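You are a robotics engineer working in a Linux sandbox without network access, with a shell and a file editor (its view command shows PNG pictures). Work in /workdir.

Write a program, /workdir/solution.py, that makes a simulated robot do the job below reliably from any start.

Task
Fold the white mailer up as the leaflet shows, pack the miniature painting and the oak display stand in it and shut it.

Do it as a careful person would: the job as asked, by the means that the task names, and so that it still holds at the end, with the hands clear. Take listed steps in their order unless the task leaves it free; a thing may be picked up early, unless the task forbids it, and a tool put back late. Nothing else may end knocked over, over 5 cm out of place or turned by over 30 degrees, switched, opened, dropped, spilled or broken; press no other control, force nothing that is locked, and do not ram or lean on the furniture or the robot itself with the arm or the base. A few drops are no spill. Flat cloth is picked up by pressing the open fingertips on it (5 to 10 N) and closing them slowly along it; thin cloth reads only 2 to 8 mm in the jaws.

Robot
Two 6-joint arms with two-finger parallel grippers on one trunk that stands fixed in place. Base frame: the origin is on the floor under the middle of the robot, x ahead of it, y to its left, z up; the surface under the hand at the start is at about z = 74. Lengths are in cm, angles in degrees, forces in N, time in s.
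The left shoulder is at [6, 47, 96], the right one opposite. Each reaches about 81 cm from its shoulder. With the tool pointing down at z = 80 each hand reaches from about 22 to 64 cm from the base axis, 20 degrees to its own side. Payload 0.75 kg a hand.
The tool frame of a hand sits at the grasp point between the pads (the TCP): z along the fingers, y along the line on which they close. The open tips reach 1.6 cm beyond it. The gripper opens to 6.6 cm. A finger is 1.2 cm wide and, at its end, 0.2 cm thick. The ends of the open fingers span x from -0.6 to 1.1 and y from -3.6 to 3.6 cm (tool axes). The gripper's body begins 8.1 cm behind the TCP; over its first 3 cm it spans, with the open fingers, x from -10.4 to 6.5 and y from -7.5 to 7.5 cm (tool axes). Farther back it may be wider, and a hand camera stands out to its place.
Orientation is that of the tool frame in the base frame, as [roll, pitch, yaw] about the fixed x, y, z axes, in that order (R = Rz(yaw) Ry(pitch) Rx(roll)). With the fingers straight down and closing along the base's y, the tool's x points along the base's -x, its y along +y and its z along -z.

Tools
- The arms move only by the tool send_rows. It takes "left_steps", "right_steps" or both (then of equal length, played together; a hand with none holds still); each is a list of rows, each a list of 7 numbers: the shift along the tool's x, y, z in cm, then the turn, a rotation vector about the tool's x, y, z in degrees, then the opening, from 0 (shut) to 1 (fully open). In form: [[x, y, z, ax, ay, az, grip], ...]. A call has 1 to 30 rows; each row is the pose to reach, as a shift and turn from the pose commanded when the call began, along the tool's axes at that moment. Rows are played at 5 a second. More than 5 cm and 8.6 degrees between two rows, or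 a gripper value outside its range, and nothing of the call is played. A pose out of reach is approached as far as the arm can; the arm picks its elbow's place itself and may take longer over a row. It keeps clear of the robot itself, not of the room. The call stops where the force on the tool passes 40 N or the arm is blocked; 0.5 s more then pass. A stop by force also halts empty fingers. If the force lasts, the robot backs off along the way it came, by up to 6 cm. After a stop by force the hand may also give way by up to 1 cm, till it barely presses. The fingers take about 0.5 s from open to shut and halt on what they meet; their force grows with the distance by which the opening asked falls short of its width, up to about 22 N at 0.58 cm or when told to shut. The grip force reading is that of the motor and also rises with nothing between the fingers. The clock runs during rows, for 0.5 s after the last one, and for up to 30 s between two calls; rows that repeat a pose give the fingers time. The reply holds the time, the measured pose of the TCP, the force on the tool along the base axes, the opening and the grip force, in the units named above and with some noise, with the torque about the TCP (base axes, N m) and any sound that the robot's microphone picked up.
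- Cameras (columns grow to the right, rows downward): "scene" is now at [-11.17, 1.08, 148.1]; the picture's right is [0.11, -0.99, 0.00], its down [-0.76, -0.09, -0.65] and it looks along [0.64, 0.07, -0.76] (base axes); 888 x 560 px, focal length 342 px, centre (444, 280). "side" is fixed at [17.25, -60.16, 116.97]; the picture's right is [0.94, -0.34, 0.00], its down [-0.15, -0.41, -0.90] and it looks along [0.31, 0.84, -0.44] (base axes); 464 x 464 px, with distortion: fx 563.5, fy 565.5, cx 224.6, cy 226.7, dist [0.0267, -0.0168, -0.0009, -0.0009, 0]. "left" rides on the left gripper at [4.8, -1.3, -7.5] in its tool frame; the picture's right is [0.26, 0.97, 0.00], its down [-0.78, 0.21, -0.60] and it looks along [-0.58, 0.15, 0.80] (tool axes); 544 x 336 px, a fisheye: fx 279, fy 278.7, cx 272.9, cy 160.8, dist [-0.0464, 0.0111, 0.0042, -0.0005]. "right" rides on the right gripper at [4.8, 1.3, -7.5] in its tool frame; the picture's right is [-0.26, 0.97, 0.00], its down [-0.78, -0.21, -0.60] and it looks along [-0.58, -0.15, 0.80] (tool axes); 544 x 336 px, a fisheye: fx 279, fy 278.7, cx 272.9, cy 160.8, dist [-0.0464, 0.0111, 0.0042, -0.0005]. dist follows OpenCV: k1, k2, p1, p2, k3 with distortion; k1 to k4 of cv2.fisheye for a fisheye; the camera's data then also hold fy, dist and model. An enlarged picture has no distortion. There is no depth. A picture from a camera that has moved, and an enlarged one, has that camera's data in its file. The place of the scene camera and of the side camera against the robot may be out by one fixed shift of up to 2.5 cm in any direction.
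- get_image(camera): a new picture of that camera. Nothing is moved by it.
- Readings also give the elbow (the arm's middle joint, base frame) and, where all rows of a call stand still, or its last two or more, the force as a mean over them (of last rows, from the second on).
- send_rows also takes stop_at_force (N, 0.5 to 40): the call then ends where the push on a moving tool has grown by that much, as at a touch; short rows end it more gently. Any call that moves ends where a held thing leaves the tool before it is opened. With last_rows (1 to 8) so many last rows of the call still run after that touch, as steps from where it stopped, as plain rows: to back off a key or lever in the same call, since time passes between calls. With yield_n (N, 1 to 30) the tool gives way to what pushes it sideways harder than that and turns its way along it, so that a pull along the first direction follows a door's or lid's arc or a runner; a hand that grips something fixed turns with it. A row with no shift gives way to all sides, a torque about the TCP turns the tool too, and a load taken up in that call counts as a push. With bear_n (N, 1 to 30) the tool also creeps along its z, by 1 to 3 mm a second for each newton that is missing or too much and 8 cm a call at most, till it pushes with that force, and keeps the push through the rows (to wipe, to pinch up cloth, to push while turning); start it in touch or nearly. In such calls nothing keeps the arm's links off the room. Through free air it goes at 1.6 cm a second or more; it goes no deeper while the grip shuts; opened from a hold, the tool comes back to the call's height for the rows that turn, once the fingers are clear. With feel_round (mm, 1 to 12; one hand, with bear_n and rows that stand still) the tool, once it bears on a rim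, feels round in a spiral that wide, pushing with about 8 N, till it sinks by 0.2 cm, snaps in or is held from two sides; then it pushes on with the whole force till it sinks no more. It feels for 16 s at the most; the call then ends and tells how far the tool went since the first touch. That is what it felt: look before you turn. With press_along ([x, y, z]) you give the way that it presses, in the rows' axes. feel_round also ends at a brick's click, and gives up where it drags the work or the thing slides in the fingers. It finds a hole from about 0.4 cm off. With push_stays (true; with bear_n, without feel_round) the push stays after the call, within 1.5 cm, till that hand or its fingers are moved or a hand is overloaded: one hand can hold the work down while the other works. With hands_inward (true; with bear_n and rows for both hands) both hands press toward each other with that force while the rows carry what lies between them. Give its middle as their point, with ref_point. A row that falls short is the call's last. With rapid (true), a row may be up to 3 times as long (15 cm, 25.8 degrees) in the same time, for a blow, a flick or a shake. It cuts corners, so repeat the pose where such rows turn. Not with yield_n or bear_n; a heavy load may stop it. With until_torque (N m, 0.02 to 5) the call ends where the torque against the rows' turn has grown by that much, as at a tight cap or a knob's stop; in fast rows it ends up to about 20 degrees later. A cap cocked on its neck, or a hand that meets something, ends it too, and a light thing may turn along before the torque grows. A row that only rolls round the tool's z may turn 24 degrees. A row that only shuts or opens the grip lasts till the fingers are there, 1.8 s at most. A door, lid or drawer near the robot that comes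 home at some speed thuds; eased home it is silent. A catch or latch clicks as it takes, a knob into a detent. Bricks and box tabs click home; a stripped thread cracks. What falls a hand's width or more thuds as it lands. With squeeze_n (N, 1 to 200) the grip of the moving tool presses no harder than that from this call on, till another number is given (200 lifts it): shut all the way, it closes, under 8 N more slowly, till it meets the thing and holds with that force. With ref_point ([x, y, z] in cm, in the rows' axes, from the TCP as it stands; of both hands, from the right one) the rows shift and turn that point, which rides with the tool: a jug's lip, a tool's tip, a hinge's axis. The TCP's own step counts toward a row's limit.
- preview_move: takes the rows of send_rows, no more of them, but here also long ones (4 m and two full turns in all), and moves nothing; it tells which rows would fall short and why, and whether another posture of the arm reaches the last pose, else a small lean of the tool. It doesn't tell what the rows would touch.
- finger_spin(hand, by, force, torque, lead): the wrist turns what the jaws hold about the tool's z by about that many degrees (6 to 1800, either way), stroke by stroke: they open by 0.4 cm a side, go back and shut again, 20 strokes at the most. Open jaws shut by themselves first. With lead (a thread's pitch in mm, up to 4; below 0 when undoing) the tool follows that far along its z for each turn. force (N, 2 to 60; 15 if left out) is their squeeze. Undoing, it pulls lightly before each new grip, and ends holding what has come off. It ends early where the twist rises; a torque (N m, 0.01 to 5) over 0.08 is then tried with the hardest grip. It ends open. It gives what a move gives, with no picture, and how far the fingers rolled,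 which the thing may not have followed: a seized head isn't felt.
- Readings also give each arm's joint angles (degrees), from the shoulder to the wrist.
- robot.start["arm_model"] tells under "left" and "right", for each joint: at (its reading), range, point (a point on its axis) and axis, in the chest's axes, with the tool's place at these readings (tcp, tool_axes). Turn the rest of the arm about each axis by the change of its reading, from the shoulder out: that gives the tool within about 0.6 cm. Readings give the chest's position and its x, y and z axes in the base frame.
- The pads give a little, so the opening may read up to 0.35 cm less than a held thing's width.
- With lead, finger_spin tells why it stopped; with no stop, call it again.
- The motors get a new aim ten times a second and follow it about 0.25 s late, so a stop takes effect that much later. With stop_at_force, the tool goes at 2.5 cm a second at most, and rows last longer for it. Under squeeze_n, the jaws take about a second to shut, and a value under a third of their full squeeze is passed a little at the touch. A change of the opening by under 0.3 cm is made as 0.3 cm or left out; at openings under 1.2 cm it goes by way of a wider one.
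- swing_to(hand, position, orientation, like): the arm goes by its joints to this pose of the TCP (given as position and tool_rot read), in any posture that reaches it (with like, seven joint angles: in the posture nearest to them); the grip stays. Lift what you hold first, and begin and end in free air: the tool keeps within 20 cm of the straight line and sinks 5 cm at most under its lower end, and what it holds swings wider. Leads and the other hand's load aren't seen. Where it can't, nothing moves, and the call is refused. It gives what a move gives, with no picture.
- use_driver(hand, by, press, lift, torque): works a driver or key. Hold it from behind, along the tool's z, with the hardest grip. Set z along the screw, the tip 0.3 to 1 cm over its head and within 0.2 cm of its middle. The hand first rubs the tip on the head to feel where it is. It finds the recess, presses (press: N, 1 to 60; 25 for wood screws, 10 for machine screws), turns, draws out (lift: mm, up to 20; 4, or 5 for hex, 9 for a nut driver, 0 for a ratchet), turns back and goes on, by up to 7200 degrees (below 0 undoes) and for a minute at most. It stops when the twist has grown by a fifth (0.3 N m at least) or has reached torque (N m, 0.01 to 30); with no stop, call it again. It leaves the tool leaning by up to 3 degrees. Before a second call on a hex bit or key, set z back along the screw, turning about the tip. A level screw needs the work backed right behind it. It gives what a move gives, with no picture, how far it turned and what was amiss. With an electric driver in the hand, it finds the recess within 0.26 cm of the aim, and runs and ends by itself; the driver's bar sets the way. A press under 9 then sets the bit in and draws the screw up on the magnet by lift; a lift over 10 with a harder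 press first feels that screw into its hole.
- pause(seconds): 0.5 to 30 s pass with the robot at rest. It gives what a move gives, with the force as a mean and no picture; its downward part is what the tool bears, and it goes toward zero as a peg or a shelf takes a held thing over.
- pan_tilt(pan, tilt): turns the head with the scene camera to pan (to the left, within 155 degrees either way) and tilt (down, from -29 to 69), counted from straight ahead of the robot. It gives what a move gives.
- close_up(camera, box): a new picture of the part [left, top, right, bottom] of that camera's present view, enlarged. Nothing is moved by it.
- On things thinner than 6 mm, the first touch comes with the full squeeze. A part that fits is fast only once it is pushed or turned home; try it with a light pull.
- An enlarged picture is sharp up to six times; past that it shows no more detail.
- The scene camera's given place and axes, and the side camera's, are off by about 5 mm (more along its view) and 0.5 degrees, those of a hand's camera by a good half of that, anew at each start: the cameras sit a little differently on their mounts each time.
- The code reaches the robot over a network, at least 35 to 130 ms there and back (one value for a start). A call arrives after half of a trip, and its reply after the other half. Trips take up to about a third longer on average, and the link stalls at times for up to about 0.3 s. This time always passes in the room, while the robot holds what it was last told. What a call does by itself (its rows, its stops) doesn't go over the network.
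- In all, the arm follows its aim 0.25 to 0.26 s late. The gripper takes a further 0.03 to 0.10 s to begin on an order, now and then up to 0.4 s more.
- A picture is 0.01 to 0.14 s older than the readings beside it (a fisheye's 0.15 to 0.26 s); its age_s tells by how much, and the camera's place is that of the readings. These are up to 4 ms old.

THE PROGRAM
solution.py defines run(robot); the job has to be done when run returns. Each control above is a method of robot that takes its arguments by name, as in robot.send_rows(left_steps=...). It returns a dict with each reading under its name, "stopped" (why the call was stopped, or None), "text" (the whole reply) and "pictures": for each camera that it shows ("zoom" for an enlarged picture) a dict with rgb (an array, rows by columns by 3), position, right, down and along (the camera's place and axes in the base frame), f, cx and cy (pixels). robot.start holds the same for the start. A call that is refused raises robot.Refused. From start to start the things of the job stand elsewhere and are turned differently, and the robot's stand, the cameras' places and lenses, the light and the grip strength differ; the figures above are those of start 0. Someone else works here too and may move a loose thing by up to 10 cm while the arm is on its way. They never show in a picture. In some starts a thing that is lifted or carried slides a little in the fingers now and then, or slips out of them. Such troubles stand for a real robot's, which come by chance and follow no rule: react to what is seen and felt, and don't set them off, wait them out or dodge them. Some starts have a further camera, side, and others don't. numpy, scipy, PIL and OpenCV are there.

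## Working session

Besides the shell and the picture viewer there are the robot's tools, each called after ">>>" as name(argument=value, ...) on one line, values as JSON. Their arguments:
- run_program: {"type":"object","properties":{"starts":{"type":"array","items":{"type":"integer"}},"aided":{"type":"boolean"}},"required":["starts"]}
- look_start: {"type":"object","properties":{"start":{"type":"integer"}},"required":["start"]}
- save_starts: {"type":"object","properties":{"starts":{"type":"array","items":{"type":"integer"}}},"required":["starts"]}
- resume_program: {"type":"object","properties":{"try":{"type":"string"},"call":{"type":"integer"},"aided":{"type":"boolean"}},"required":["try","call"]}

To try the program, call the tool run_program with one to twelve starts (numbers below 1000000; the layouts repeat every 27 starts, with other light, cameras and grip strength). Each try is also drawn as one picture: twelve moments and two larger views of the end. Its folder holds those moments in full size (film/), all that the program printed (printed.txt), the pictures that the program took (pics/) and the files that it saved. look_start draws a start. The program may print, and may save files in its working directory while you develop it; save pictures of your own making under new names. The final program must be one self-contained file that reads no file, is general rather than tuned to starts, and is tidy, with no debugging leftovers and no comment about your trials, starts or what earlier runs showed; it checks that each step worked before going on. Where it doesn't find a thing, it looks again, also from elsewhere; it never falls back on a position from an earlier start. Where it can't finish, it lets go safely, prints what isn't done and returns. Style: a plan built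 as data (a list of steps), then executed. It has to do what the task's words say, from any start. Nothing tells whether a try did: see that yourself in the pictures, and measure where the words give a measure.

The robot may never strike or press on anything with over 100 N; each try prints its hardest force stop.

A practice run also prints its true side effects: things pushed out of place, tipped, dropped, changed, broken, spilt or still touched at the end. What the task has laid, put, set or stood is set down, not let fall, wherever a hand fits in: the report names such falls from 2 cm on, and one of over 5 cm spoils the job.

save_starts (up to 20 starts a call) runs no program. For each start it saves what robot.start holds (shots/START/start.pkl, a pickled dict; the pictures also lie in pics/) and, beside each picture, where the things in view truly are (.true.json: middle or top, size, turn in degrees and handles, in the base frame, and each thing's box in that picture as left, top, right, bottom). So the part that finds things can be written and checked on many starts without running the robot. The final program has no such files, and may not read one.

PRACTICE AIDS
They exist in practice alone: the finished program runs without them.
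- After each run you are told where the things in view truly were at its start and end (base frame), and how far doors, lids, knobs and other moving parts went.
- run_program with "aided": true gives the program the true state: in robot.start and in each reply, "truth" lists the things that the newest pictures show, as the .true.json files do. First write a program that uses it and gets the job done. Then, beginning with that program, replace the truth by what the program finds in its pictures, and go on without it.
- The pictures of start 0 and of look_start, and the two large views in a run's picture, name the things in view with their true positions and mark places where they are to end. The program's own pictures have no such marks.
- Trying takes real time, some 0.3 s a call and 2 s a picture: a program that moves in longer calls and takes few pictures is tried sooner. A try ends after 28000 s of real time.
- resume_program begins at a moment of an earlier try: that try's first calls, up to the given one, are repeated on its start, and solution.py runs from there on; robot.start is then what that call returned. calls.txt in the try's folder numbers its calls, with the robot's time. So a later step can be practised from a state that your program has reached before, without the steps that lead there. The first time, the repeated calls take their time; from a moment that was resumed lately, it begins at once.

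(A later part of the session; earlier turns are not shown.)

```bash
cd /workdir; cat dev/job.py
```

```text
# ---------------------------------------------------------------- the job
CAMERA = [f'cam {k}' for k in ('x', 'y', 'z', 'rx', 'ry', 'rz')]
PLACE = ('x', 'y', 'yaw')
SIDE = {'left': -1, 'right': 1}
OTHER = {'left': 'right', 'right': 'left'}
X, Y = np.eye(3)[:2]
HINGE, WALL = 5.65, 5.9
SPRING = 0.015                                                        # N cm per degree, for each cm of a crease
LENGTH = {name: np.ptp(OUTLINES[name]@np.abs(out[::-1])) for name, (_, _, out, _) in PANELS.items()}


def lean(to_x, to_y, x):
    """Tool axes for a hand whose wrist leans by these angles toward the mailer's X and Y."""
    return frame([-np.tan(np.radians(to_x)), -np.tan(np.radians(to_y)), -1], x)


def pose(s, outward, backward, spin):
    """Tool axes for a hand that leans toward side s and toward the lid; spin turns the tool's x from that side toward the lid."""
    z = lean(s*outward, backward, X)[:, 2]
    return turn(np.degrees(np.arccos(-z[2]))*unit(np.cross(-UP, z)+1e-9))@frame(-UP, [s*cosd(spin), sind(spin), 0])


class Eyes(Rig):
    """Learns the mailer's place and the errors of arms and cameras from every picture, by a Kalman filter."""
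    PARTS = {'left': slice(3, 15), 'right': slice(15, 27), 'scene': slice(27, 33)}
    PIVOT = np.array([35, 5, TABLE])

    def __init__(self, robot):
        super().__init__(robot)
        self.state = {}
        self.scene = robot.get_image(camera='scene')['pictures']['scene']
        self.mounts = {camera: np.zeros(6) for camera in self.PARTS}
        self.doubt = np.diag(np.array([2, 2, 2]+[0.8, 0.8, 0.8, 2.5, 0.8, 3, 0.08, 0.08, 0.1, 0.35, 0.35, 0.35]*2+[1.3, 1.3, 2, 0.6, 0.6, 0.6])**2)

    @property
    def axes(self):
        return rot('z', self.state['yaw'])

    @property
    def origin(self):
        return np.array([self.state['x'], self.state['y'], TABLE])

    def disturbed(self, moved, turned):
        self.doubt[:3, :3] += np.diag([moved, moved, turned])**2

    def find_mounts(self):
        for hand, arm in self.arms.items():
            p, R = arm.read()
            found = fit_fingers(View(self.robot.get_image(camera=hand)['pictures'][hand]), p, R, arm.gap)
            self.mounts[hand][:3] = R.T@[found['state'][k] for k in CAMERA[:3]]

    def close_up(self, at, half):
        u, v = View(self.scene).pixels(at); wide = half*self.scene['f']/np.linalg.norm(at-self.scene['position'])
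        return self.robot.close_up(camera='scene', box=[int(u-wide), int(v-0.63*wide), int(u+wide), int(v+0.63*wide)])['pictures']['zoom']

    def view(self, camera, picture):
        """The picture as from the camera's true place, and how that place depends on the filter's values."""
        slope = np.zeros((6, len(self.doubt))); mount = self.mounts[camera]
        if camera == 'scene':
            view = View(picture, self.PIVOT, mount[:3], turn(mount[3:])); slope[:, self.PARTS[camera]] = np.eye(6)
        else:
            arm = self.arms[camera]; p0, R0 = arm.read(); p, R, points, axes = chain(camera, arm.joints()+arm.offset)
            view = View(picture, p0+R0@TIP, p-p0+(R-R0)@TIP+R@mount[:3], R@turn(mount[3:])@R0.T)
            slope[:, self.PARTS[camera]] = np.block([[np.radians(np.cross(axes, view.pivot-points)).T, R, 0*R], [axes.T, 0*R, R]])
        slope[0, 0] = slope[1, 1] = slope[5, 2] = -1; slope[:3, 2] = np.radians(np.cross(view.pivot-self.origin, UP))
        return view, slope

    def look(self, camera, **creases):
        """Finds the mailer in a new picture; creases names the angles to be measured, and how far each may be off."""
        picture = self.close_up(self.origin+self.axes@[0, 5, 3], 33) if camera == 'scene' else self.robot.get_image(camera=camera)['pictures'][camera]
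        view, slope = self.view(camera, picture)
        moved, _, turned = np.sqrt(np.diag(self.doubt)[:3]); before = np.array([self.state[k] for k in PLACE])
        if moved > 0.6:
            self.state = fit(view, self.state, dict(x=moved, y=moved, yaw=turned), (3, 2, 1.5, 1))['state']; view, slope = self.view(camera, picture)
        expected = slope@self.doubt@slope.T+np.diag([0.02]*3+[0.03]*3 if camera == 'scene' else [0.07]*3+[0.18]*3)**2
        spread = np.minimum(2*np.sqrt(np.diag(expected)), [1.5]*3+[4]*3)
        found = fit(view, self.state, {**dict(zip(CAMERA, spread)), **creases}, (2, 1.4)*bool(spread[3:5].max() > 2)+(1., 0.5, 0.25, 0.12))
        error = np.array([found['state'].pop(k) for k in CAMERA]); self.state = found['state']
        gain = self.doubt@slope.T@np.linalg.inv(expected+found['doubt'][:6, :6]); change = gain@(error+slope[:, :3]@([self.state[k] for k in PLACE]-before))
        self.doubt = self.doubt-gain@slope@self.doubt
        self.state.update(zip(PLACE, before+change[:3]))
        for name, part in self.PARTS.items():
            self.mounts[name] += change[part][-6:]
        for hand, arm in self.arms.items():
            arm.offset = arm.offset+change[self.PARTS[hand]][:6]
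        seen(self, camera, error, creases, found)
        if camera == 'scene' and found['on'].sum() < 0.15*found['vis'].sum():
            raise Failed('the mailer is not where it was')
        return found


class Job(Eyes):
    def aim(self, at, R, gap=OPEN, side=0, push=0., bite=0.):
        """An aim given in the mailer's frame; push is downward."""
        return Aim(self.origin+self.axes@np.array(at, float), self.axes@R, gap, side, -push*UP, bite)

    def act(self, ways, **options):
        stopped = self.move(ways, **options)
        if stopped:
            raise Failed(stopped)

    def rise(self, *hands, height=14.):
        ways = {}
        for hand in hands:
            aim = self.arms[hand].aim
            ways[hand] = [replace(aim, push=np.zeros(3)), replace(aim, at=np.array([*aim.at[:2], max(aim.at[2], TABLE+height)]), push=np.zeros(3))]
        self.move(ways, step=3.)

    def aside(self, *hands):
        self.travel({hand: Aim(np.array([36, -29.*SIDE[hand]+2, TABLE+19]), frame([0, 0.3*SIDE[hand], -1], [-1, -SIDE[hand], 0])) for hand in hands})

    def hold(self, hand, at, R, push=15.):
        """Presses the blank down with shut fingers."""
        self.travel({hand: self.aim([*at, 9], R, 0)})
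        self.move({hand: self.aim([*at, 1.2], R, 0)}, free=True)
        self.act({hand: [self.aim([*at, THICK], R, 0), self.aim([*at, THICK], R, 0, push=push)]}, step=0.5)

    def calibrate(self):
        self.look('scene')
        for hand in HANDS:
            s = SIDE[hand]
            for ahead, forward, outward, spin in ((0, 0, 15, 0), (4, -35, 15, 50), (0, 30, 30, -50), (6, -15, 45, 0)):
                R = frame([-np.tan(np.radians(forward)), s*np.tan(np.radians(outward)), -1], rot('z', spin)@[-0.5, -s, 0])
                self.travel({hand: Aim(self.origin+[ahead, -s*10, 10], R)}); self.look(hand)
            self.aside(hand)

    def drag(self, x, y, yaw, reach=12.5):
        def both(z, push=0.):
            return {hand: self.aim([SIDE[hand]*reach, 0, z], lean(SIDE[hand]*12, 0, SIDE[hand]*X), 0, push=push) for hand in HANDS}
        self.travel(both(3)); self.act(both(THICK), step=0.7); self.act(both(THICK, 7))
        self.state.update(x=x, y=y, yaw=yaw)
        self.act(both(THICK, 7), step=0.8, spin=3); self.act(both(THICK)); self.move(both(5)); self.disturbed(1.5, 6)

    def straddle(self, hand, name, crease, out, length, x, goal):
        """Lifts a flap off the table: one finger stands just inside its crease, the other grips its edge, and the hand rolls."""
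        arm = self.arms[hand]; out = np.array(out, float); R = frame(-UP, x); side = -int(np.sign(R[:, 1]@out)); wide = min(OPEN, length+0.8)
        axis = np.cross(out, UP); level = -np.degrees(0.37/wide)

        def at(roll, z=THICK, gap=wide, **more):
            return self.aim(np.array([*crease, z])-0.35*out, turn(roll*axis)@R, gap, side, **more)
        self.travel({hand: at(level, 7)}); self.move({hand: at(level, 3)}, free=True); self.disturbed(0.3, 1); self.look(hand, **{name: 5})
        self.move({hand: at(level, 1.2)}, step=0.7, free=True)
        self.act({hand: at(level)}, step=0.3); rep(self, 'down', hand)
        for _ in range(6):
            angle = self.state.get(name, 0.); grip = 0.2+length*cosd(angle); push = 12 if angle < 15 else 6
            self.act({hand: at(level, push=push)})
            self.move({hand: at(level, gap=grip, bite=1.5 if angle < 30 else 0.8, push=push)}, squeeze_n=10, hold=2); rep(self, 'close', hand)
            while angle >= 30 and grip > THICK and not self.gripping(hand):
                grip = max(THICK, min(grip, arm.gap)-0.6); angle = np.degrees(np.arccos((grip-THICK)/length))
                self.move({hand: at(level, gap=grip, bite=0.8, push=push)}, hold=1); rep(self, 'more', hand)
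            pinched = arm.gap < 1; angle = 90 if pinched else angle; roll = min(goal-angle, 52)+level*(not pinched)
            grips = (THICK, THICK) if pinched else (grip-0.1, grip-0.4)
            stopped = self.move({hand: [at(roll*f, gap=gap, bite=1.5, push=push) for f, gap in zip((0.5, 1), grips)]}, spin=3, squeeze_n=20 if pinched else 10); rep(self, 'roll', hand)
            held = not stopped and self.last[hand+'_gripper_force'] > 3; reached = angle+roll-level
            if held and pinched:
                self.last = self.robot.pause(seconds=30); rep(self, 'held', hand)
                self.move({hand: at(-5, gap=THICK, bite=1.5, push=push)}); self.move({hand: at(-5, gap=2.5, push=3)}, hold=1); rep(self, 'back', hand)
            else:
                self.act({hand: [replace(at(0, push=3), R=arm.aim.R), at(level, push=3)]}); rep(self, 'back', hand)
            if held:
                self.state[name] = (0.59 if pinched else 0.45)*reached
                if reached > goal-8:
                    break

    def gripping(self, hand):
        return self.last[hand+'_gripper_force'] > 6.5

    def lift_side(self, hand):
        s = SIDE[hand]
        self.straddle(hand, f'{hand} inner', (s*15.92, 0), s*X, 5.48, Y, 53); self.rise(hand, height=8); self.aside(hand)

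    def lift_wing(self, hand='left'):
        s = SIDE[hand]
        self.straddle(hand, f'{hand} wing', (s*8.18, 17.6), s*X, 4.92, Y, 40); self.rise(hand, height=8)

    def lift_front(self, hand='left', along=4.):
        self.straddle(hand, 'front', (along, -HINGE), -Y, WALL, -X, 138); self.rise(hand, height=10)

    def against(self, name, angle, spot, R, gap=0., side=0, off=0., force=0., face=-1, **creases):
        """The aim that puts a finger on a panel's outer face, the fingertip over spot, when the panel is folded to angle."""
        axes, origin = placed({**self.state, name: angle, **creases})[name]
        aim = Aim(origin+axes@[*spot, 0], self.axes@R, gap, side, -face*force*axes[:, 2])
        points = (aim.outline()-origin)@axes
        depth = np.max(-face*points[over(name, points), 2], initial=0)
        return replace(aim, at=aim.at+face*axes[:, 2]*(depth+THICK/2+off))

    def arc(self, name, keys, start, end, **more):
        """Aims that take a panel from one angle to another. keys has, for some angles, the spot to push on and the tool's axes."""
        angles = [k[0] for k in keys]; aims = []; rest = self.state.get(name, 0.); _, crease, out, _ = PANELS[name]
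        for angle in np.linspace(start, end, int(abs(end-start)/6)+2):
            at = np.interp(angle, angles, range(len(keys))); i = min(int(at), len(keys)-2); (_, a, A), (_, b, B) = keys[i:i+2]
            spot = np.array(a)+(at-i)*(np.array(b)-a); R = A@turn((at-i)*rotvec(A.T@B))
            force = SPRING*LENGTH[name]*np.clip(min(angle-rest, angle/2), 0, None)/((spot-crease)@out)
            aims.append(replace(self.against(name, angle, spot, R, force=force, **more), note={name: angle}))
        return aims

    def firm(self, hand, tolerance=0.1):
        """Pushes on till the hand is where it was aimed."""
        arm = self.arms[hand]; goal = arm.aim; way = unit(goal.push)
        for _ in range(3):
            short = (goal.at-arm.now().tip(goal.side))@way
            if short > tolerance:
                self.act({hand: replace(arm.aim, at=arm.aim.at+short*way)})
        return (goal.at-arm.now().tip(goal.side))@way

    def fold(self, hand, name, keys, angle, wait, approach, **more):
        """Over-folds a panel with a fingertip, and lets it spring back."""
        rest = self.state.get(name, 0.); path = self.arc(name, keys, rest-3, angle, **more)
        self.travel({hand: [replace(path[0], at=path[0].at+self.axes@v) for v in approach[:1]]})
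        self.move({hand: [replace(path[0], at=path[0].at+self.axes@v) for v in approach[1:]]}, free=True); rep(self, 'near', hand)
        self.act({hand: path}, step=1.); rep(self, 'over', hand)
        self.firm(hand); rep(self, 'firm', hand, OTHER[hand])
        if wait:
            self.last = self.robot.pause(seconds=wait)
        self.state[name] = rest = max(rest, angle*(0.52+0.08*np.sqrt(wait/30)))
        path = self.arc(name, keys, angle, rest-12, **more)
        self.act({hand: path}, step=1.5); rep(self, 'back', hand)
        return path[-1]

    def track(self, hand, aims):
        """Goes from aim to aim, and takes the miss at each into account for the next."""
        arm = self.arms[hand]; miss = np.zeros(3)
        for aim in aims:
            self.act({hand: replace(aim, at=aim.at+miss)}, step=0.6)
            miss += np.clip(0.7*(aim.at-arm.now().tip(aim.side)), -0.3, 0.3); rep(self, 'track', hand)

    def raise_back(self, angle=98, wait=20):
        self.hold('right', (2, -1.6), pose(1, 4, -15, 90))
        def fork(twist, back, up=0.7):
            return frame([1, -back, -up], rot('x', twist)@-Y)
        keys = [(18, (-7.3, 14), fork(5, 0)), (40, (-7.3, 13), fork(30, 0.1, 0.6)), (65, (-7.3, 12.5), fork(55, 0.15, 0.5)), (100, (-7.3, 12.4), fork(80, 0.05, 0.45))]
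        R = fork(0, 0); side = -int(np.sign(R[2, 1])); hand = 'left'
        under = [self.aim([x, 14.6, z], R, OPEN, side) for x, z in ((-15, 5), (-15, 1.5), (-14, 0.7), (-12.3, 0.45), (-10.5, 0.35), (-8.9, 0.3), (-8.7, 1.5), (-7.3, 2.2))]
        self.travel({hand: under[0]}); self.look(hand); self.move({hand: under[1]}, free=True); self.track(hand, under[2:])
        self.act({hand: self.arc('back', keys, 20, 60, gap=OPEN, side=side)}, step=1.); rep(self, 'half', hand)
        self.act({hand: self.arc('back', keys, 60, angle, gap=OPEN, side=side)}, step=1.); self.firm(hand); rep(self, 'over', hand, 'right')
        self.last = self.robot.pause(seconds=wait); self.state['back'] = 0.55*angle
        path = self.arc('back', keys, angle, 45, gap=OPEN, side=side)
        self.act({hand: path+[replace(path[-1], at=path[-1].at+self.axes@[-9, 0.5, 4])]}); rep(self, 'out', hand)
        self.rise(*HANDS); self.aside(*HANDS); self.disturbed(0.7, 3); self.look('scene', back=12, lid=8, **{'left back ear': 6, 'left wing': 8})

    def lid_grip(self, back, lid, gap, out=0., **more):
        """The left hand on the lid's faces, from the side."""
        axes, origin = placed({**self.state, 'back': back, 'lid': lid})['lid']; R = axes@frame([cosd(33), -sind(33), 0], Y)
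        return Aim(origin+axes@[-6.8, 15.3, 0]-out*R[:, 2], R, gap, note=dict(back=back, lid=lid), **more)

    def fold_back(self, angle=143, wait=30):
        start, lid = self.state['back'], self.state.get('lid', 0.)
        def swing(a, b):
            return [self.lid_grip(t, np.interp(t, [85, 112], [0, -7]), THICK, bite=1.5, push=np.interp(t, [85, 105, 130], [0, 1, 1])*np.array([0, 0, -3.])) for t in np.linspace(a, b, int(abs(b-a)/6)+2)]
        self.hold('right', (1, -1.2), pose(1, 3, -21, 90))
        self.travel({'left': self.lid_grip(start, lid, 5.5, 9)}); self.move({'left': self.lid_grip(start, lid, 5.5)}, free=True); rep(self, 'in', 'left')
        self.act({'left': self.lid_grip(start, lid, THICK, bite=1.5)}, squeeze_n=22, hold=3); rep(self, 'pinch', 'left')
        self.act({'left': swing(start, 112)}); rep(self, 'half', 'left', 'right')
        hold = self.arms['right'].aim; free = replace(hold, push=np.zeros(3))
        self.act({'right': [free, replace(free, at=free.at+self.axes@[0.5, -2.5, 7.5]), replace(free, at=free.at+self.axes@[22, -5, 11])]}, step=3.); rep(self, 'left', 'left')
        self.act({'left': swing(112, angle)}); rep(self, 'over', 'left')
        self.last = self.robot.pause(seconds=wait); rep(self, 'held', 'left')
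        self.act({'left': swing(angle, 83)}); rep(self, 'back', 'left'); self.state.update(back=82, lid=-3)
        self.move({'left': [self.lid_grip(83, 0, 5.5), self.lid_grip(83, 0, 5.5), self.lid_grip(83, 0, 5.5, 9)]})
        self.aside(*HANDS); self.disturbed(1, 3)
        self.look('scene', back=8, lid=8, front=4, **{'left back ear': 8, 'right back ear': 8, 'left wing': 8})

    def steady(self, hand):
        s = SIDE[hand]
        self.hold(hand, (s*3.6, -2.2), pose(s, 19, 0, 180), 12)

    def fold_ears(self, hand, angle=150, wait=10):
        s = SIDE[hand]; self.steady(OTHER[hand])
        for end, e, tools in (('back', 1, [(48, 8, -14), (38, -12, -38), (38, -22, -55)]), ('front', -1, [(38, -4, 0), (40, -4, 0), (40, 11, 0)])):
            keys = [(a, (s*12.3, e*7.25), pose(s, *tool)) for a, tool in zip((0, 70, 150), tools)]
            last = self.fold(hand, f'{hand} {end} ear', keys, angle, wait, [(s*6, e*1.5, 8), (s*4, e*1.5, 3), (0, e*1.2, 0)])
            self.move({hand: [replace(last, at=last.at+self.axes@v) for v in ([s*2, 0, 1], [s*6, 0, 7])]})
        self.rise(*HANDS); self.aside(*HANDS); self.disturbed(0.7, 3)
        self.look('scene', front=4, back=4, lid=4, **{f'{hand} front ear': 10, f'{hand} back ear': 10})

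    def side_path(self, hand):
        s = SIDE[hand]; aims = []; shapes = np.array([(0, 0, 18, 38, 5.), (20, 8, 27, 40, 4.6), (40, 20, 32, 35, 4.), (55, 36, 39, 25, 3.8), (66, 58, 55, 20, 3.6), (84, 62, 58, 12, 3.6), (90, 76, 72, 3, 3.8), (90, 90, 88, 0, 4.2)])
        for i in np.arange(0, len(shapes)-0.9, 1/3):
            outer, top, inner, tilt, reach = (np.interp(i, range(len(shapes)), v) for v in shapes.T)
            R = pose(s, tilt, -8, -90); side = int(np.sign(-s*R[0, 1])); shape = {f'{hand} outer': outer, f'{hand} top': top}
            aim = self.against(f'{hand} inner', inner, (s*(15.92+reach), 0), R, side=side, force=1., **shape)
            axes, origin = placed({**self.state, **shape})[f'{hand} outer']
            span = np.max(side*(aim.at-origin-np.array([[s*15.22, 0, -THICK/2], [s*12, 0, -THICK/2]])@axes.T)@aim.R[:, 1])
            aims.append(replace(aim, gap=float(np.interp(i, [2.5, 3.5, 4.3, 5], [0, span+1.2, span+0.5, span])), note={**shape, f'{hand} inner': inner}))
        return aims

    def fold_side(self, hand):
        s = SIDE[hand]; self.steady(OTHER[hand]); path = self.side_path(hand)
        first = replace(path[0], at=np.array([*path[0].at[:2], TABLE+0.9])); path = [replace(a, at=np.array([*a.at[:2], max(a.at[2], TABLE+0.9)])) for a in path]
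        self.travel({hand: replace(first, at=first.at+self.axes@[s*2, 0, 6])}); self.move({hand: replace(first, at=first.at+self.axes@[s*1.5, 0, 0])}, free=True)
        for i in range(0, len(path), 3):
            self.act({hand: path[i:i+3]}, step=1., squeeze_n=12); rep(self, f'side {i}', hand)
        self.state.update(path[-1].note)
        self.act({hand: replace(path[-1], bite=1.)}, hold=4); rep(self, 'squeeze', hand)
        self.act({hand: replace(path[-1].toward(replace(path[-1], at=path[-1].tip(), side=0), 1), gap=2.5)}, hold=2); rep(self, 'open', hand)
        self.rise(*HANDS); self.aside(*HANDS); self.disturbed(0.7, 3)
        self.look('scene', front=4, back=4, lid=4, **{f'{hand} outer': 10, f'{hand} inner': 10})
```

```bash
cd /workdir; cat dev/vis.py; cat dev/dbg.py dev/run.py dev/e8.py dev/mk.sh
```

```text
# ---------------------------------------------------------------- the mailer's shape
THICK = 0.3


def _panels():
    """name: (parent, point on the crease, way out from the crease, cut edges), all in the flat blank's frame."""
    def arc(cx, cy, r, a, b, n=5):
        return [(cx+r*cosd(t), cy+r*sind(t)) for t in np.linspace(a, b, n)]
    ear = [(8.97, 5.95), (13.75, 5.95), (14.1, 6.3), (14.1, 9.75), (11.6, 11.2), (8.97, 11.37)]
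    inner = [(15.92, 5.4), (21.4, 5.07), (21.4, 4.05), (21.7, 3.95), (21.7, 2.0), (21.4, 1.9)]
    tuck = [(7.7, 22.5), *arc(5.6, 25.7, 2.1, 0, 90)]
    out = {
        'floor': (None, (0, 0), (0, 0), [[(-9.32, -5.65)], [(9.32, -5.65)], [(9.32, 5.65)], [(-9.32, 5.65)]]),
        'front': ('floor', (0, -5.65), (0, -1), [[(8.97, -5.65)], [(8.97, -11.55), *arc(0, -11.55, 1.25, 0, 180), (-8.97, -11.55)], [(-8.97, -5.65)]]),
        'back': ('floor', (0, 5.65), (0, 1), [[(8.97, 5.65)], [(8.97, 11.55)], [(-8.97, 11.55)], [(-8.97, 5.65)]]),
        'lid': ('back', (0, 11.55), (0, 1), [[(8.18, 11.55)], [(8.18, 22.5)], [(-8.18, 22.5)], [(-8.18, 11.55)]]),
        'tuck': ('lid', (0, 22.5), (0, 1), [tuck+[(-x, y) for x, y in tuck[::-1]]])}
    for side, s in (('left', -1), ('right', 1)):
        def put(name, parent, x, cuts):
            out[f'{side} {name}'] = (parent, (s*x, 0), (s, 0), [[(s*a, b) for a, b in cut] for cut in cuts])
        put('front ear', 'front', 8.99, [[(x, -y) for x, y in ear]])
        put('back ear', 'back', 8.99, [ear])
        put('outer', 'floor', 9.32, [[(9.32, 5.8), (15.22, 5.8)], [(15.22, -5.8), (9.32, -5.8)]])
        put('top', f'{side} outer', 15.22, [[(15.22, 5.4), (15.92, 5.4)], [(15.92, -5.4), (15.22, -5.4)]])
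        put('inner', f'{side} top', 15.92, [inner+[(x, -y) for x, y in inner[::-1]]])
        put('wing', 'lid', 8.18, [[(8.18, 11.85), (9, 12), (10, 12.45), (11, 13.35), (12, 14.7), (13.1, 16.4), (13.1, 20.1), (8.18, 21.82)]])
    return out


PANELS = _panels()
OUTLINES = {name: np.array([p for cut in cuts for p in cut], float) for name, (_, _, _, cuts) in PANELS.items()}


def _rim(name, spacing=0.5):
    """Points along a panel's cut edges, and the way out of the panel at each."""
    x, y = OUTLINES[name].T
    sense = np.sign(np.sum(x*np.roll(y, -1)-y*np.roll(x, -1)))
    rim = []
    for cut in PANELS[name][3]:
        for a, b in zip(np.array(cut[:-1]), np.array(cut[1:])):
            n = int(round(np.linalg.norm(b-a)/spacing)); d = unit(b-a)
            rim += [(*(a+(b-a)*(i+0.5)/n), sense*d[1], -sense*d[0]) for i in range(n)]
    return np.array(rim).reshape(-1, 4)


RIMS = {name: _rim(name) for name in PANELS}


def placed(state):
    """Rotation and origin of every panel, for a state with x, y, yaw and the creases' angles."""
    out = {'floor': (rot('z', state['yaw']), np.array([state['x'], state['y'], TABLE+THICK/2]))}
    for name, (parent, at, way, _) in PANELS.items():
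        if parent:
            R, p = out[parent]; at = np.array([*at, 0.]); a = state.get(name, 0.)
            K = np.array([[0, 0, -way[0]], [0, 0, -way[1]], [way[0], way[1], 0]])
            fold = np.eye(3)+sind(a)*K+(1-cosd(a))*K@K
            out[name] = (R@fold, p+R@(at-fold@at))
    return out


# ---------------------------------------------------------------- cameras
class View:
    """A picture, with its camera turned about pivot and shifted from the place that is given for it."""

    def __init__(self, picture, pivot=np.zeros(3), shift=np.zeros(3), R=np.eye(3)):
        self.rgb = np.asarray(picture['rgb'])[..., :3].astype(np.uint8)
        self.pivot = pivot+shift
        self.at = self.pivot+R@(np.array(picture['position'], float)-pivot)
        self.axes = R@Rot.from_matrix(np.column_stack([picture[k] for k in ('right', 'down', 'along')])).as_matrix()
        self.f = np.array([picture['f'], picture.get('fy') or picture['f']], float)
        self.centre = np.array([picture['cx'], picture['cy']], float)
        self.dist = picture.get('dist'); self.fisheye = 'fish' in str(picture.get('model'))

    def pixels(self, points, state={}):
        at, axes = self.pose(state)
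        v = (np.asarray(points, float)-at)@axes
        if self.fisheye:
            r = np.hypot(v[..., 0], v[..., 1])+1e-9; t = np.arctan2(r, v[..., 2])
            scale = t*(1+sum(k*t**(2*i+2) for i, k in enumerate(self.dist)))/r
        else:
            scale = 1/np.maximum(v[..., 2], 1e-3)
        return v[..., :2]*scale[..., None]*self.f+self.centre

    def pose(self, state):
        shift = np.array([state.get('cam '+k, 0.) for k in 'xyz']); twist = np.array([state.get('cam r'+k, 0.) for k in 'xyz'])
        R = turn(twist)
        return self.pivot+shift+R@(self.at-self.pivot), R@self.axes

    def sample(self, image, px):
        return cv2.remap(image, px[..., 0].astype(np.float32)-HALF, px[..., 1].astype(np.float32)-HALF, cv2.INTER_LINEAR, borderMode=cv2.BORDER_REPLICATE)

    def inside(self, px, margin=3):
        return np.all((px > margin) & (px < np.array(self.rgb.shape[1::-1])-margin), axis=-1)


HALF = 0.5


def over(name, points):
    """Which points, given in a panel's own frame, lie over it."""
    poly = OUTLINES[name]; nxt = np.roll(poly, -1, 0); dy = nxt[:, 1]-poly[:, 1]; x, y = points[:, :1], points[:, 1:2]
    crossing = ((poly[:, 1] > y) != (nxt[:, 1] > y)) & (x < poly[:, 0]+(y-poly[:, 1])*(nxt[:, 0]-poly[:, 0])/np.where(dy, dy, 1))
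    return crossing.sum(1) % 2 == 1


def hidden(points, eye, panels, own):
    """Which points another panel hides from the eye."""
    out = np.zeros(len(points), bool)
    for name, (R, p) in panels.items():
        a = (eye-p)@R; b = (points-p)@R
        t = a[2]/(a[2]-b[:, 2]+1e-9)
        out |= over(name, a+t[:, None]*(b-a)) & (t > 0) & (t < 1) & (np.abs(b[:, 2]) > THICK) & (own != name)
    return out


def snap(view, light, edges, state, spread, reaches, floor):
    """Moves the values named in spread (their likely errors) till a shape's edges lie on those in the picture.

    edges(state, sight) gives points on the edges, the way out of the shape and along the edge at each, and, if sight
    is set, which of them show. The shape is lighter than floor in the picture light, and its surround darker."""
    keys = list(spread); sigma = np.array([spread[k] for k in keys]); first = np.array([state.get(k, 0.) for k in keys]); value = first.copy()

    def at(values):
        return {**state, **dict(zip(keys, values))}

    def seen(values):
        return view.pixels(edges(at(values), False)[0], at(values))
    for reach in reaches:
        now = at(value); points, out, along, shown = edges(now, True); px = seen(value)
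        tangent = view.pixels(points+0.1*along, now)-px; normal = tangent[:, ::-1]*[1, -1]; normal /= np.linalg.norm(normal, axis=1, keepdims=True)+1e-9
        widen = np.sum((view.pixels(points+0.1*out, now)-px)*normal, 1)/0.1; normal *= np.sign(widen)[:, None]
        scale = view.f[0]/np.linalg.norm(points-view.pose(now)[0], axis=1)
        steps = np.linspace(-1, 1, 41)*np.maximum(reach*scale, 3)[:, None]
        line = px[:, None]+steps[..., None]*normal[:, None]
        gap = np.maximum(1.2, 0.03*scale)[:, None, None]*normal[:, None]
        before = sum(view.sample(light, line-gap+k*tangent[:, None]) for k in (-1.5, 0, 1.5))/3
        after = sum(view.sample(light, line+gap+k*tangent[:, None]) for k in (-1.5, 0, 1.5))/3
        drop = (before-after)/(before+20)*(before > floor)
        best = np.argmax(drop*(1-0.3*np.linspace(-1, 1, 41)**2), 1); rows = np.arange(len(px))
        weight = np.clip(drop-0.7*drop[rows, best][:, None], 0, None)*(np.abs(np.arange(41)-best[:, None]) <= 6)+1e-12
        shown = shown & view.inside(px) & (np.abs(widen) > 0.12*scale)
        good = shown & (drop[rows, best] > 0.12) & (best > 0) & (best < 40)
        target = px+((weight*steps).sum(1)/weight.sum(1))[:, None]*normal

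        def misses(values):
            return (np.sum((seen(values)-target)*normal, 1)/scale)[good]
        miss = misses(value); step = np.zeros(len(keys))
        slope = np.column_stack([(misses(value+d)-miss)/0.01 for d in np.diag(sigma*0.01)])
        for tol in reach*np.array([0.5, 0.3, 0.2, 0.2, 0.2]):
            w = 1/(1+((miss+slope@step)/tol)**2)**2/(3*tol)**2
            firmness = slope.T@(slope*w[:, None])+np.eye(len(keys))
            step = -np.linalg.solve(firmness, slope.T@(w*miss)+(value-first)/sigma)
        value = value+step*sigma
    on = np.zeros(len(px), bool); on[good] = np.abs(misses(value)) < 0.08
    doubt = np.linalg.inv(firmness)*np.outer(sigma, sigma)
    return dict(state=at(value), doubt=doubt, error=dict(zip(keys, np.sqrt(np.diag(doubt)))), px=seen(value), on=on, vis=shown)


def fit(view, state, spread, reaches=(1.0, 0.5, 0.25, 0.12), use=None):
    """Lays the mailer's cut edges on those in the picture."""
    names = [n for n in (use or PANELS) if len(RIMS[n])]
    own = np.concatenate([[n]*len(RIMS[n]) for n in names]); face = {}

    def edges(now, sight):
        panels = placed(now); eye = view.pose(now)[0]
        if sight:
            face.update({n: np.sign((eye-panels[n][1])@panels[n][0][:, 2])*THICK/2 for n in names})
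        points = np.concatenate([RIMS[n][:, :2]@panels[n][0].T[:2]+face[n]*panels[n][0][:, 2]+panels[n][1] for n in names])
        if not sight:
            return (points,)
        out = np.concatenate([RIMS[n][:, 2:]@panels[n][0].T[:2] for n in names])
        along = np.concatenate([RIMS[n][:, :1:-1]*[1, -1]@panels[n][0].T[:2] for n in names])
        return points, out, along, ~hidden(points, eye, panels, own)
    light = cv2.GaussianBlur(view.rgb[..., [0, 2]].min(2).astype(np.float32), (0, 0), 0.8)
    result = snap(view, light, edges, state, spread, reaches, 70)
    result.update(found={n: int(result['on'][own == n].sum()) for n in names}, shown={n: int(result['vis'][own == n].sum()) for n in names})
    return result


FINGER = dict(near=0.85, far=-0.19, end=1.62, thick=0.08, flank=0.32, recess=0.08, ridge=0.19, back=0.47)


def fit_fingers(view, tcp, R, gap, spread={}):
    """How far the hand camera sits from its given place, in base axes, by the outline of the fingertips."""
    def edges(now, sight):
        points, out, along = [], [], []
        for s in (-1, 1):
            near = np.array([now['near'], s*gap/2, now['end']]); far = np.array([now['far'], s*gap/2, now['end']])
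            for a, b, way, n in ((near+0.2*(far-near), far+0.2*(near-far), [0, 0, 1], 8),
                                 (far+0.3*np.array([-now['flank'], s*now['recess'], -1]), far+2.2*np.array([-now['flank'], s*now['recess'], -1]), [-1, -s, 0], 12),
                                 (near+[0, s*now['thick'], 0]+0.3*np.array([now['ridge'], s*now['back'], -1]), near+[0, s*now['thick'], 0]+2.2*np.array([now['ridge'], s*now['back'], -1]), [1, s, 0], 12)):
                points += list(np.linspace(a, b, n)); out += [unit(way)]*n; along += [unit(b-a)]*n
        return np.array(points)@R.T+tcp, np.array(out)@R.T, np.array(along)@R.T, True
    dark = 255-cv2.GaussianBlur(np.minimum(view.rgb.max(2), 125).astype(np.float32), (0, 0), 0.8)*2
    shape = np.array(edges(FINGER, True)[:2]); inner, outer = shape[0]-0.12*shape[1], shape[0]+0.12*shape[1]
    grid = np.stack(np.meshgrid(*[np.arange(-0.7, 0.71, 0.07)]*3), -1).reshape(-1, 1, 3)
    contrast = np.minimum(view.sample(dark, view.pixels(inner-grid))-view.sample(dark, view.pixels(outer-grid)), 60).mean(1)
    guess = dict(zip(('cam x', 'cam y', 'cam z'), grid[np.argmax(contrast), 0]))
    return snap(view, dark, edges, {**FINGER, **guess}, spread or dict.fromkeys(guess, 0.3), (0.25, 0.12, 0.08), 80)

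# ---- debugging aids
import pickle
np.set_printoptions(precision=2, suppress=True, linewidth=200)
SHORT = {'left': 'L', 'right': 'R', 'front': 'f', 'back': 'b', 'ear': 'E', 'wall': '', 'outer': 'out', 'inner': 'in', 'top': 'top', 'lid': 'lid', 'wing': 'W', 'tuck': 'tuck', 'flap': ''}
def angles(reply):
    return {''.join(SHORT[w] for w in t['name'].split()[2:]): t['now'] for t in reply.get('truth', []) if 'now' in t}
def thing(reply, name):
    return next((t for t in reply.get('truth', []) if t['name'] == name), None)
def brief(reply, lim=0.9):
    b = thing(reply, 'white mailer')
    return (f"box {b['centre'][0]},{b['centre'][1]},{b['yaw']:.0f}"+(f" tilt{b['tilt']}" if b['tilt'] else '')+' ' if b else '')+' '.join(f'{k}={v:.0f}' for k, v in sorted(angles(reply).items()) if abs(v) > lim)
def true_state(reply):
    b = thing(reply, 'white mailer'); st = dict(x=b['centre'][0], y=b['centre'][1], yaw=b['yaw'])
    for t in reply.get('truth', []):
        if 'now' in t: st[t['name'][13:].replace('wall top', 'top').replace(' wall', '').replace('lid wing', 'wing').replace(' flap', '')] = t['now']
    return st
def zoom(job, P, half):
    scene = job.robot.get_image(camera='scene')['pictures']['scene'] if not hasattr(job, '_scene') else job._scene; job._scene = scene
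    d = np.array(P)-scene['position']; w = d@scene['along']
    u = scene['cx']+scene['f']*(d@scene['right'])/w; v = scene['cy']+scene['f']*(d@scene['down'])/w
    hw = half*scene['f']/w; hh = hw*560/888
    return job.robot.close_up(camera='scene', box=[int(u-hw), int(v-hh), int(u+hw), int(v+hh)])
TRACE = []
_send = Rig.send
def send(self, rows, **o):
    r = _send(self, rows, **o)
    TRACE.append(({h: a.command for h, a in self.arms.items()}, {k: v for k, v in self.last.items() if k not in ('pictures', 'text')}))
    notes = [l for l in self.last['text'].split('\n') if not l.startswith(('left_', 'right_', 'time', 'chest', 'head', 'left joints', 'right joints')) and 'stops so far' not in l]
    if notes: print('  !', notes)
    return r
Rig.send = send
def rep(job, tag, *hands):
    out = []
    for h in hands:
        a = job.arms[h]; n = a.now(); B = job.axes
        out.append(f"{h[0]}: {B.T@(n.tip(a.aim.side)-job.origin)} miss{np.linalg.norm(n.tip(a.aim.side)-a.aim.at):.1f} gap {a.gap} g{job.last[h+'_gripper_force']:.0f} F{(B.T@a.force).round()}")
    print(tag, *out, brief(job.last))

CKPT = {}
def mark(job, name):
    CKPT[round(job.last['time'], 1)] = (name, pickle.dumps({k: v for k, v in job.__dict__.items() if k not in ('robot', 'last', 'arms', '_scene', 'scene')}),
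        pickle.dumps({h: {k: (v.__dict__ if k == 'aim' else v) for k, v in a.__dict__.items() if k != 'rig'} for h, a in job.arms.items()}))
    pickle.dump(CKPT, open('ckpt.pkl', 'wb'))
def restore(job):
    """Name of the step that was last done, when resumed."""
    if job.last['time'] < 0.05: return None
    t = min(SAVED, key=lambda k: abs(k-job.last['time'])); name, a, b = SAVED[t]; CKPT.update({k: v for k, v in SAVED.items() if k <= t})
    job.__dict__.update(pickle.loads(a))
    for h, d in pickle.loads(b).items(): job.arms[h].__dict__.update({**d, 'aim': Aim(**d['aim'])})
    print('resumed after', name, t, job.last['time']); return name
def seen(job, camera, error, creases, found):
    print('look', camera, error, np.array([job.state[k] for k in ('x', 'y', 'yaw')]), ' '.join(f"{k}={job.state[k]:.0f}~{found['error'][k]:.0f}" for k in creases), f"{found['on'].sum()}/{found['vis'].sum()}")

def run(robot):
    j = Job(robot); done = restore(j) if 'SAVED' in globals() else None
    names = [n for n, _ in STEPS]
    try:
        for name, step in STEPS[names.index(done)+1 if done else 0:]:
            print('==', name); step(j); j.last = robot.pause(seconds=0.5); mark(j, name)
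            robot.get_image(camera='scene'); r = robot.pause(seconds=0.5); print('  ', brief(r)); b = thing(r, 'white mailer')
            if b and np.hypot(b['centre'][0]-j.state['x'], b['centre'][1]-j.state['y']) > 1.5: raise Failed('lost')
    except Failed as e:
        print('FAILED', e); zoom(j, j.origin+[0, 0, 4], 22)
    finally: pickle.dump(TRACE, open('trace.pkl', 'wb'))
def sync(j):
    j.robot.get_image(camera='scene'); j.state.update(true_state(j.robot.pause(seconds=0.5)))
def begin(j):
    j.state = true_state(j.robot.start); j.state['x'] += 1; j.state['y'] -= 1; j.find_mounts()
    for h in HANDS: j.rise(h, height=20)
    j.aside(*HANDS); j.calibrate()
def park(j, hand, name, to):
    t = thing(j.robot.start, name); P = np.array([*t['centre'][:2], TABLE]); yaw = (t['yaw']+90) % 180-90; R = rot('z', yaw)@frame(-UP, [-1, 0, 0])
    j.travel({hand: Aim(P+8*UP, R)}); j.act({hand: Aim(P+0.7*UP, R)}); j.act({hand: Aim(P+0.7*UP, R, 4.2, bite=1)}, squeeze_n=12, hold=3); j.rise(hand, height=5)
    R = frame(-UP, [-1, 0, 0]); P = np.array([*to, TABLE])
    j.act({hand: [Aim(P+5*UP, R, 4.2, bite=1), Aim(P+0.7*UP, R, 4.2, bite=1)]}); j.act({hand: Aim(P+0.7*UP, R)}, hold=1); j.rise(hand)
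def station(j, *to, **creases):
    j.drag(*to); j.aside(*HANDS); j.look('scene', **creases)
STEPS = [('begin', begin), ('park', lambda j: park(j, 'right', 'oak display stand', (48, -28))),
         ('drag', lambda j: station(j, 33., 1, -90)),
         ('sideL', lambda j: j.lift_side('left')), ('sideR', lambda j: j.lift_side('right')),
         ('drag2', lambda j: station(j, 33., 9, -65, **{'left inner': 10, 'right inner': 10})),
         ('wing', lambda j: j.lift_wing()),
         ('front', lambda j: (j.lift_front(), j.aside('left'), j.disturbed(0.5, 2), j.look('scene', front=10, **{'left wing': 8}))),
         ('fork', lambda j: j.raise_back()),
         ('drag3', lambda j: station(j, 36.5, 4, -90)),
         ('backover', lambda j: j.fold_back()),
         ('earsR', lambda j: j.fold_ears('right')), ('earsL', lambda j: j.fold_ears('left')),
         ('lockR', lambda j: j.fold_side('right')), ('lockL', lambda j: j.fold_side('left')),
         ]
#!/bin/sh
# mk.sh eN [RUN]: builds solution.py; with RUN embeds that run's checkpoints and lists their call numbers
cd /workdir; cat dev/core.py dev/vis.py dev/job.py dev/dbg.py dev/run.py dev/$1.py > solution.py
[ -n "$2" ] && python3 - $2 <<'P'
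import sys,glob,pickle,base64,zlib
d=glob.glob(f'/workdir/runs/{int(sys.argv[1]):03d}_*')[0]; raw=open(d+'/ckpt.pkl','rb').read(); ck=pickle.loads(raw)
open('/workdir/solution.py','a').write(f"\nimport base64, zlib\nSAVED = pickle.loads(zlib.decompress(base64.b64decode({base64.b64encode(zlib.compress(raw))!r})))\n")
calls=[l.split() for l in open(d+'/calls.txt') if l[0].isdigit()]
print(d.split('/')[-1], '; '.join(f"{v[0]}@{min(calls,key=lambda c:abs(float(c[1])-t))[0]}" for t,v in list(ck.items())[-8:]))
P
python3 -m py_compile solution.py
```

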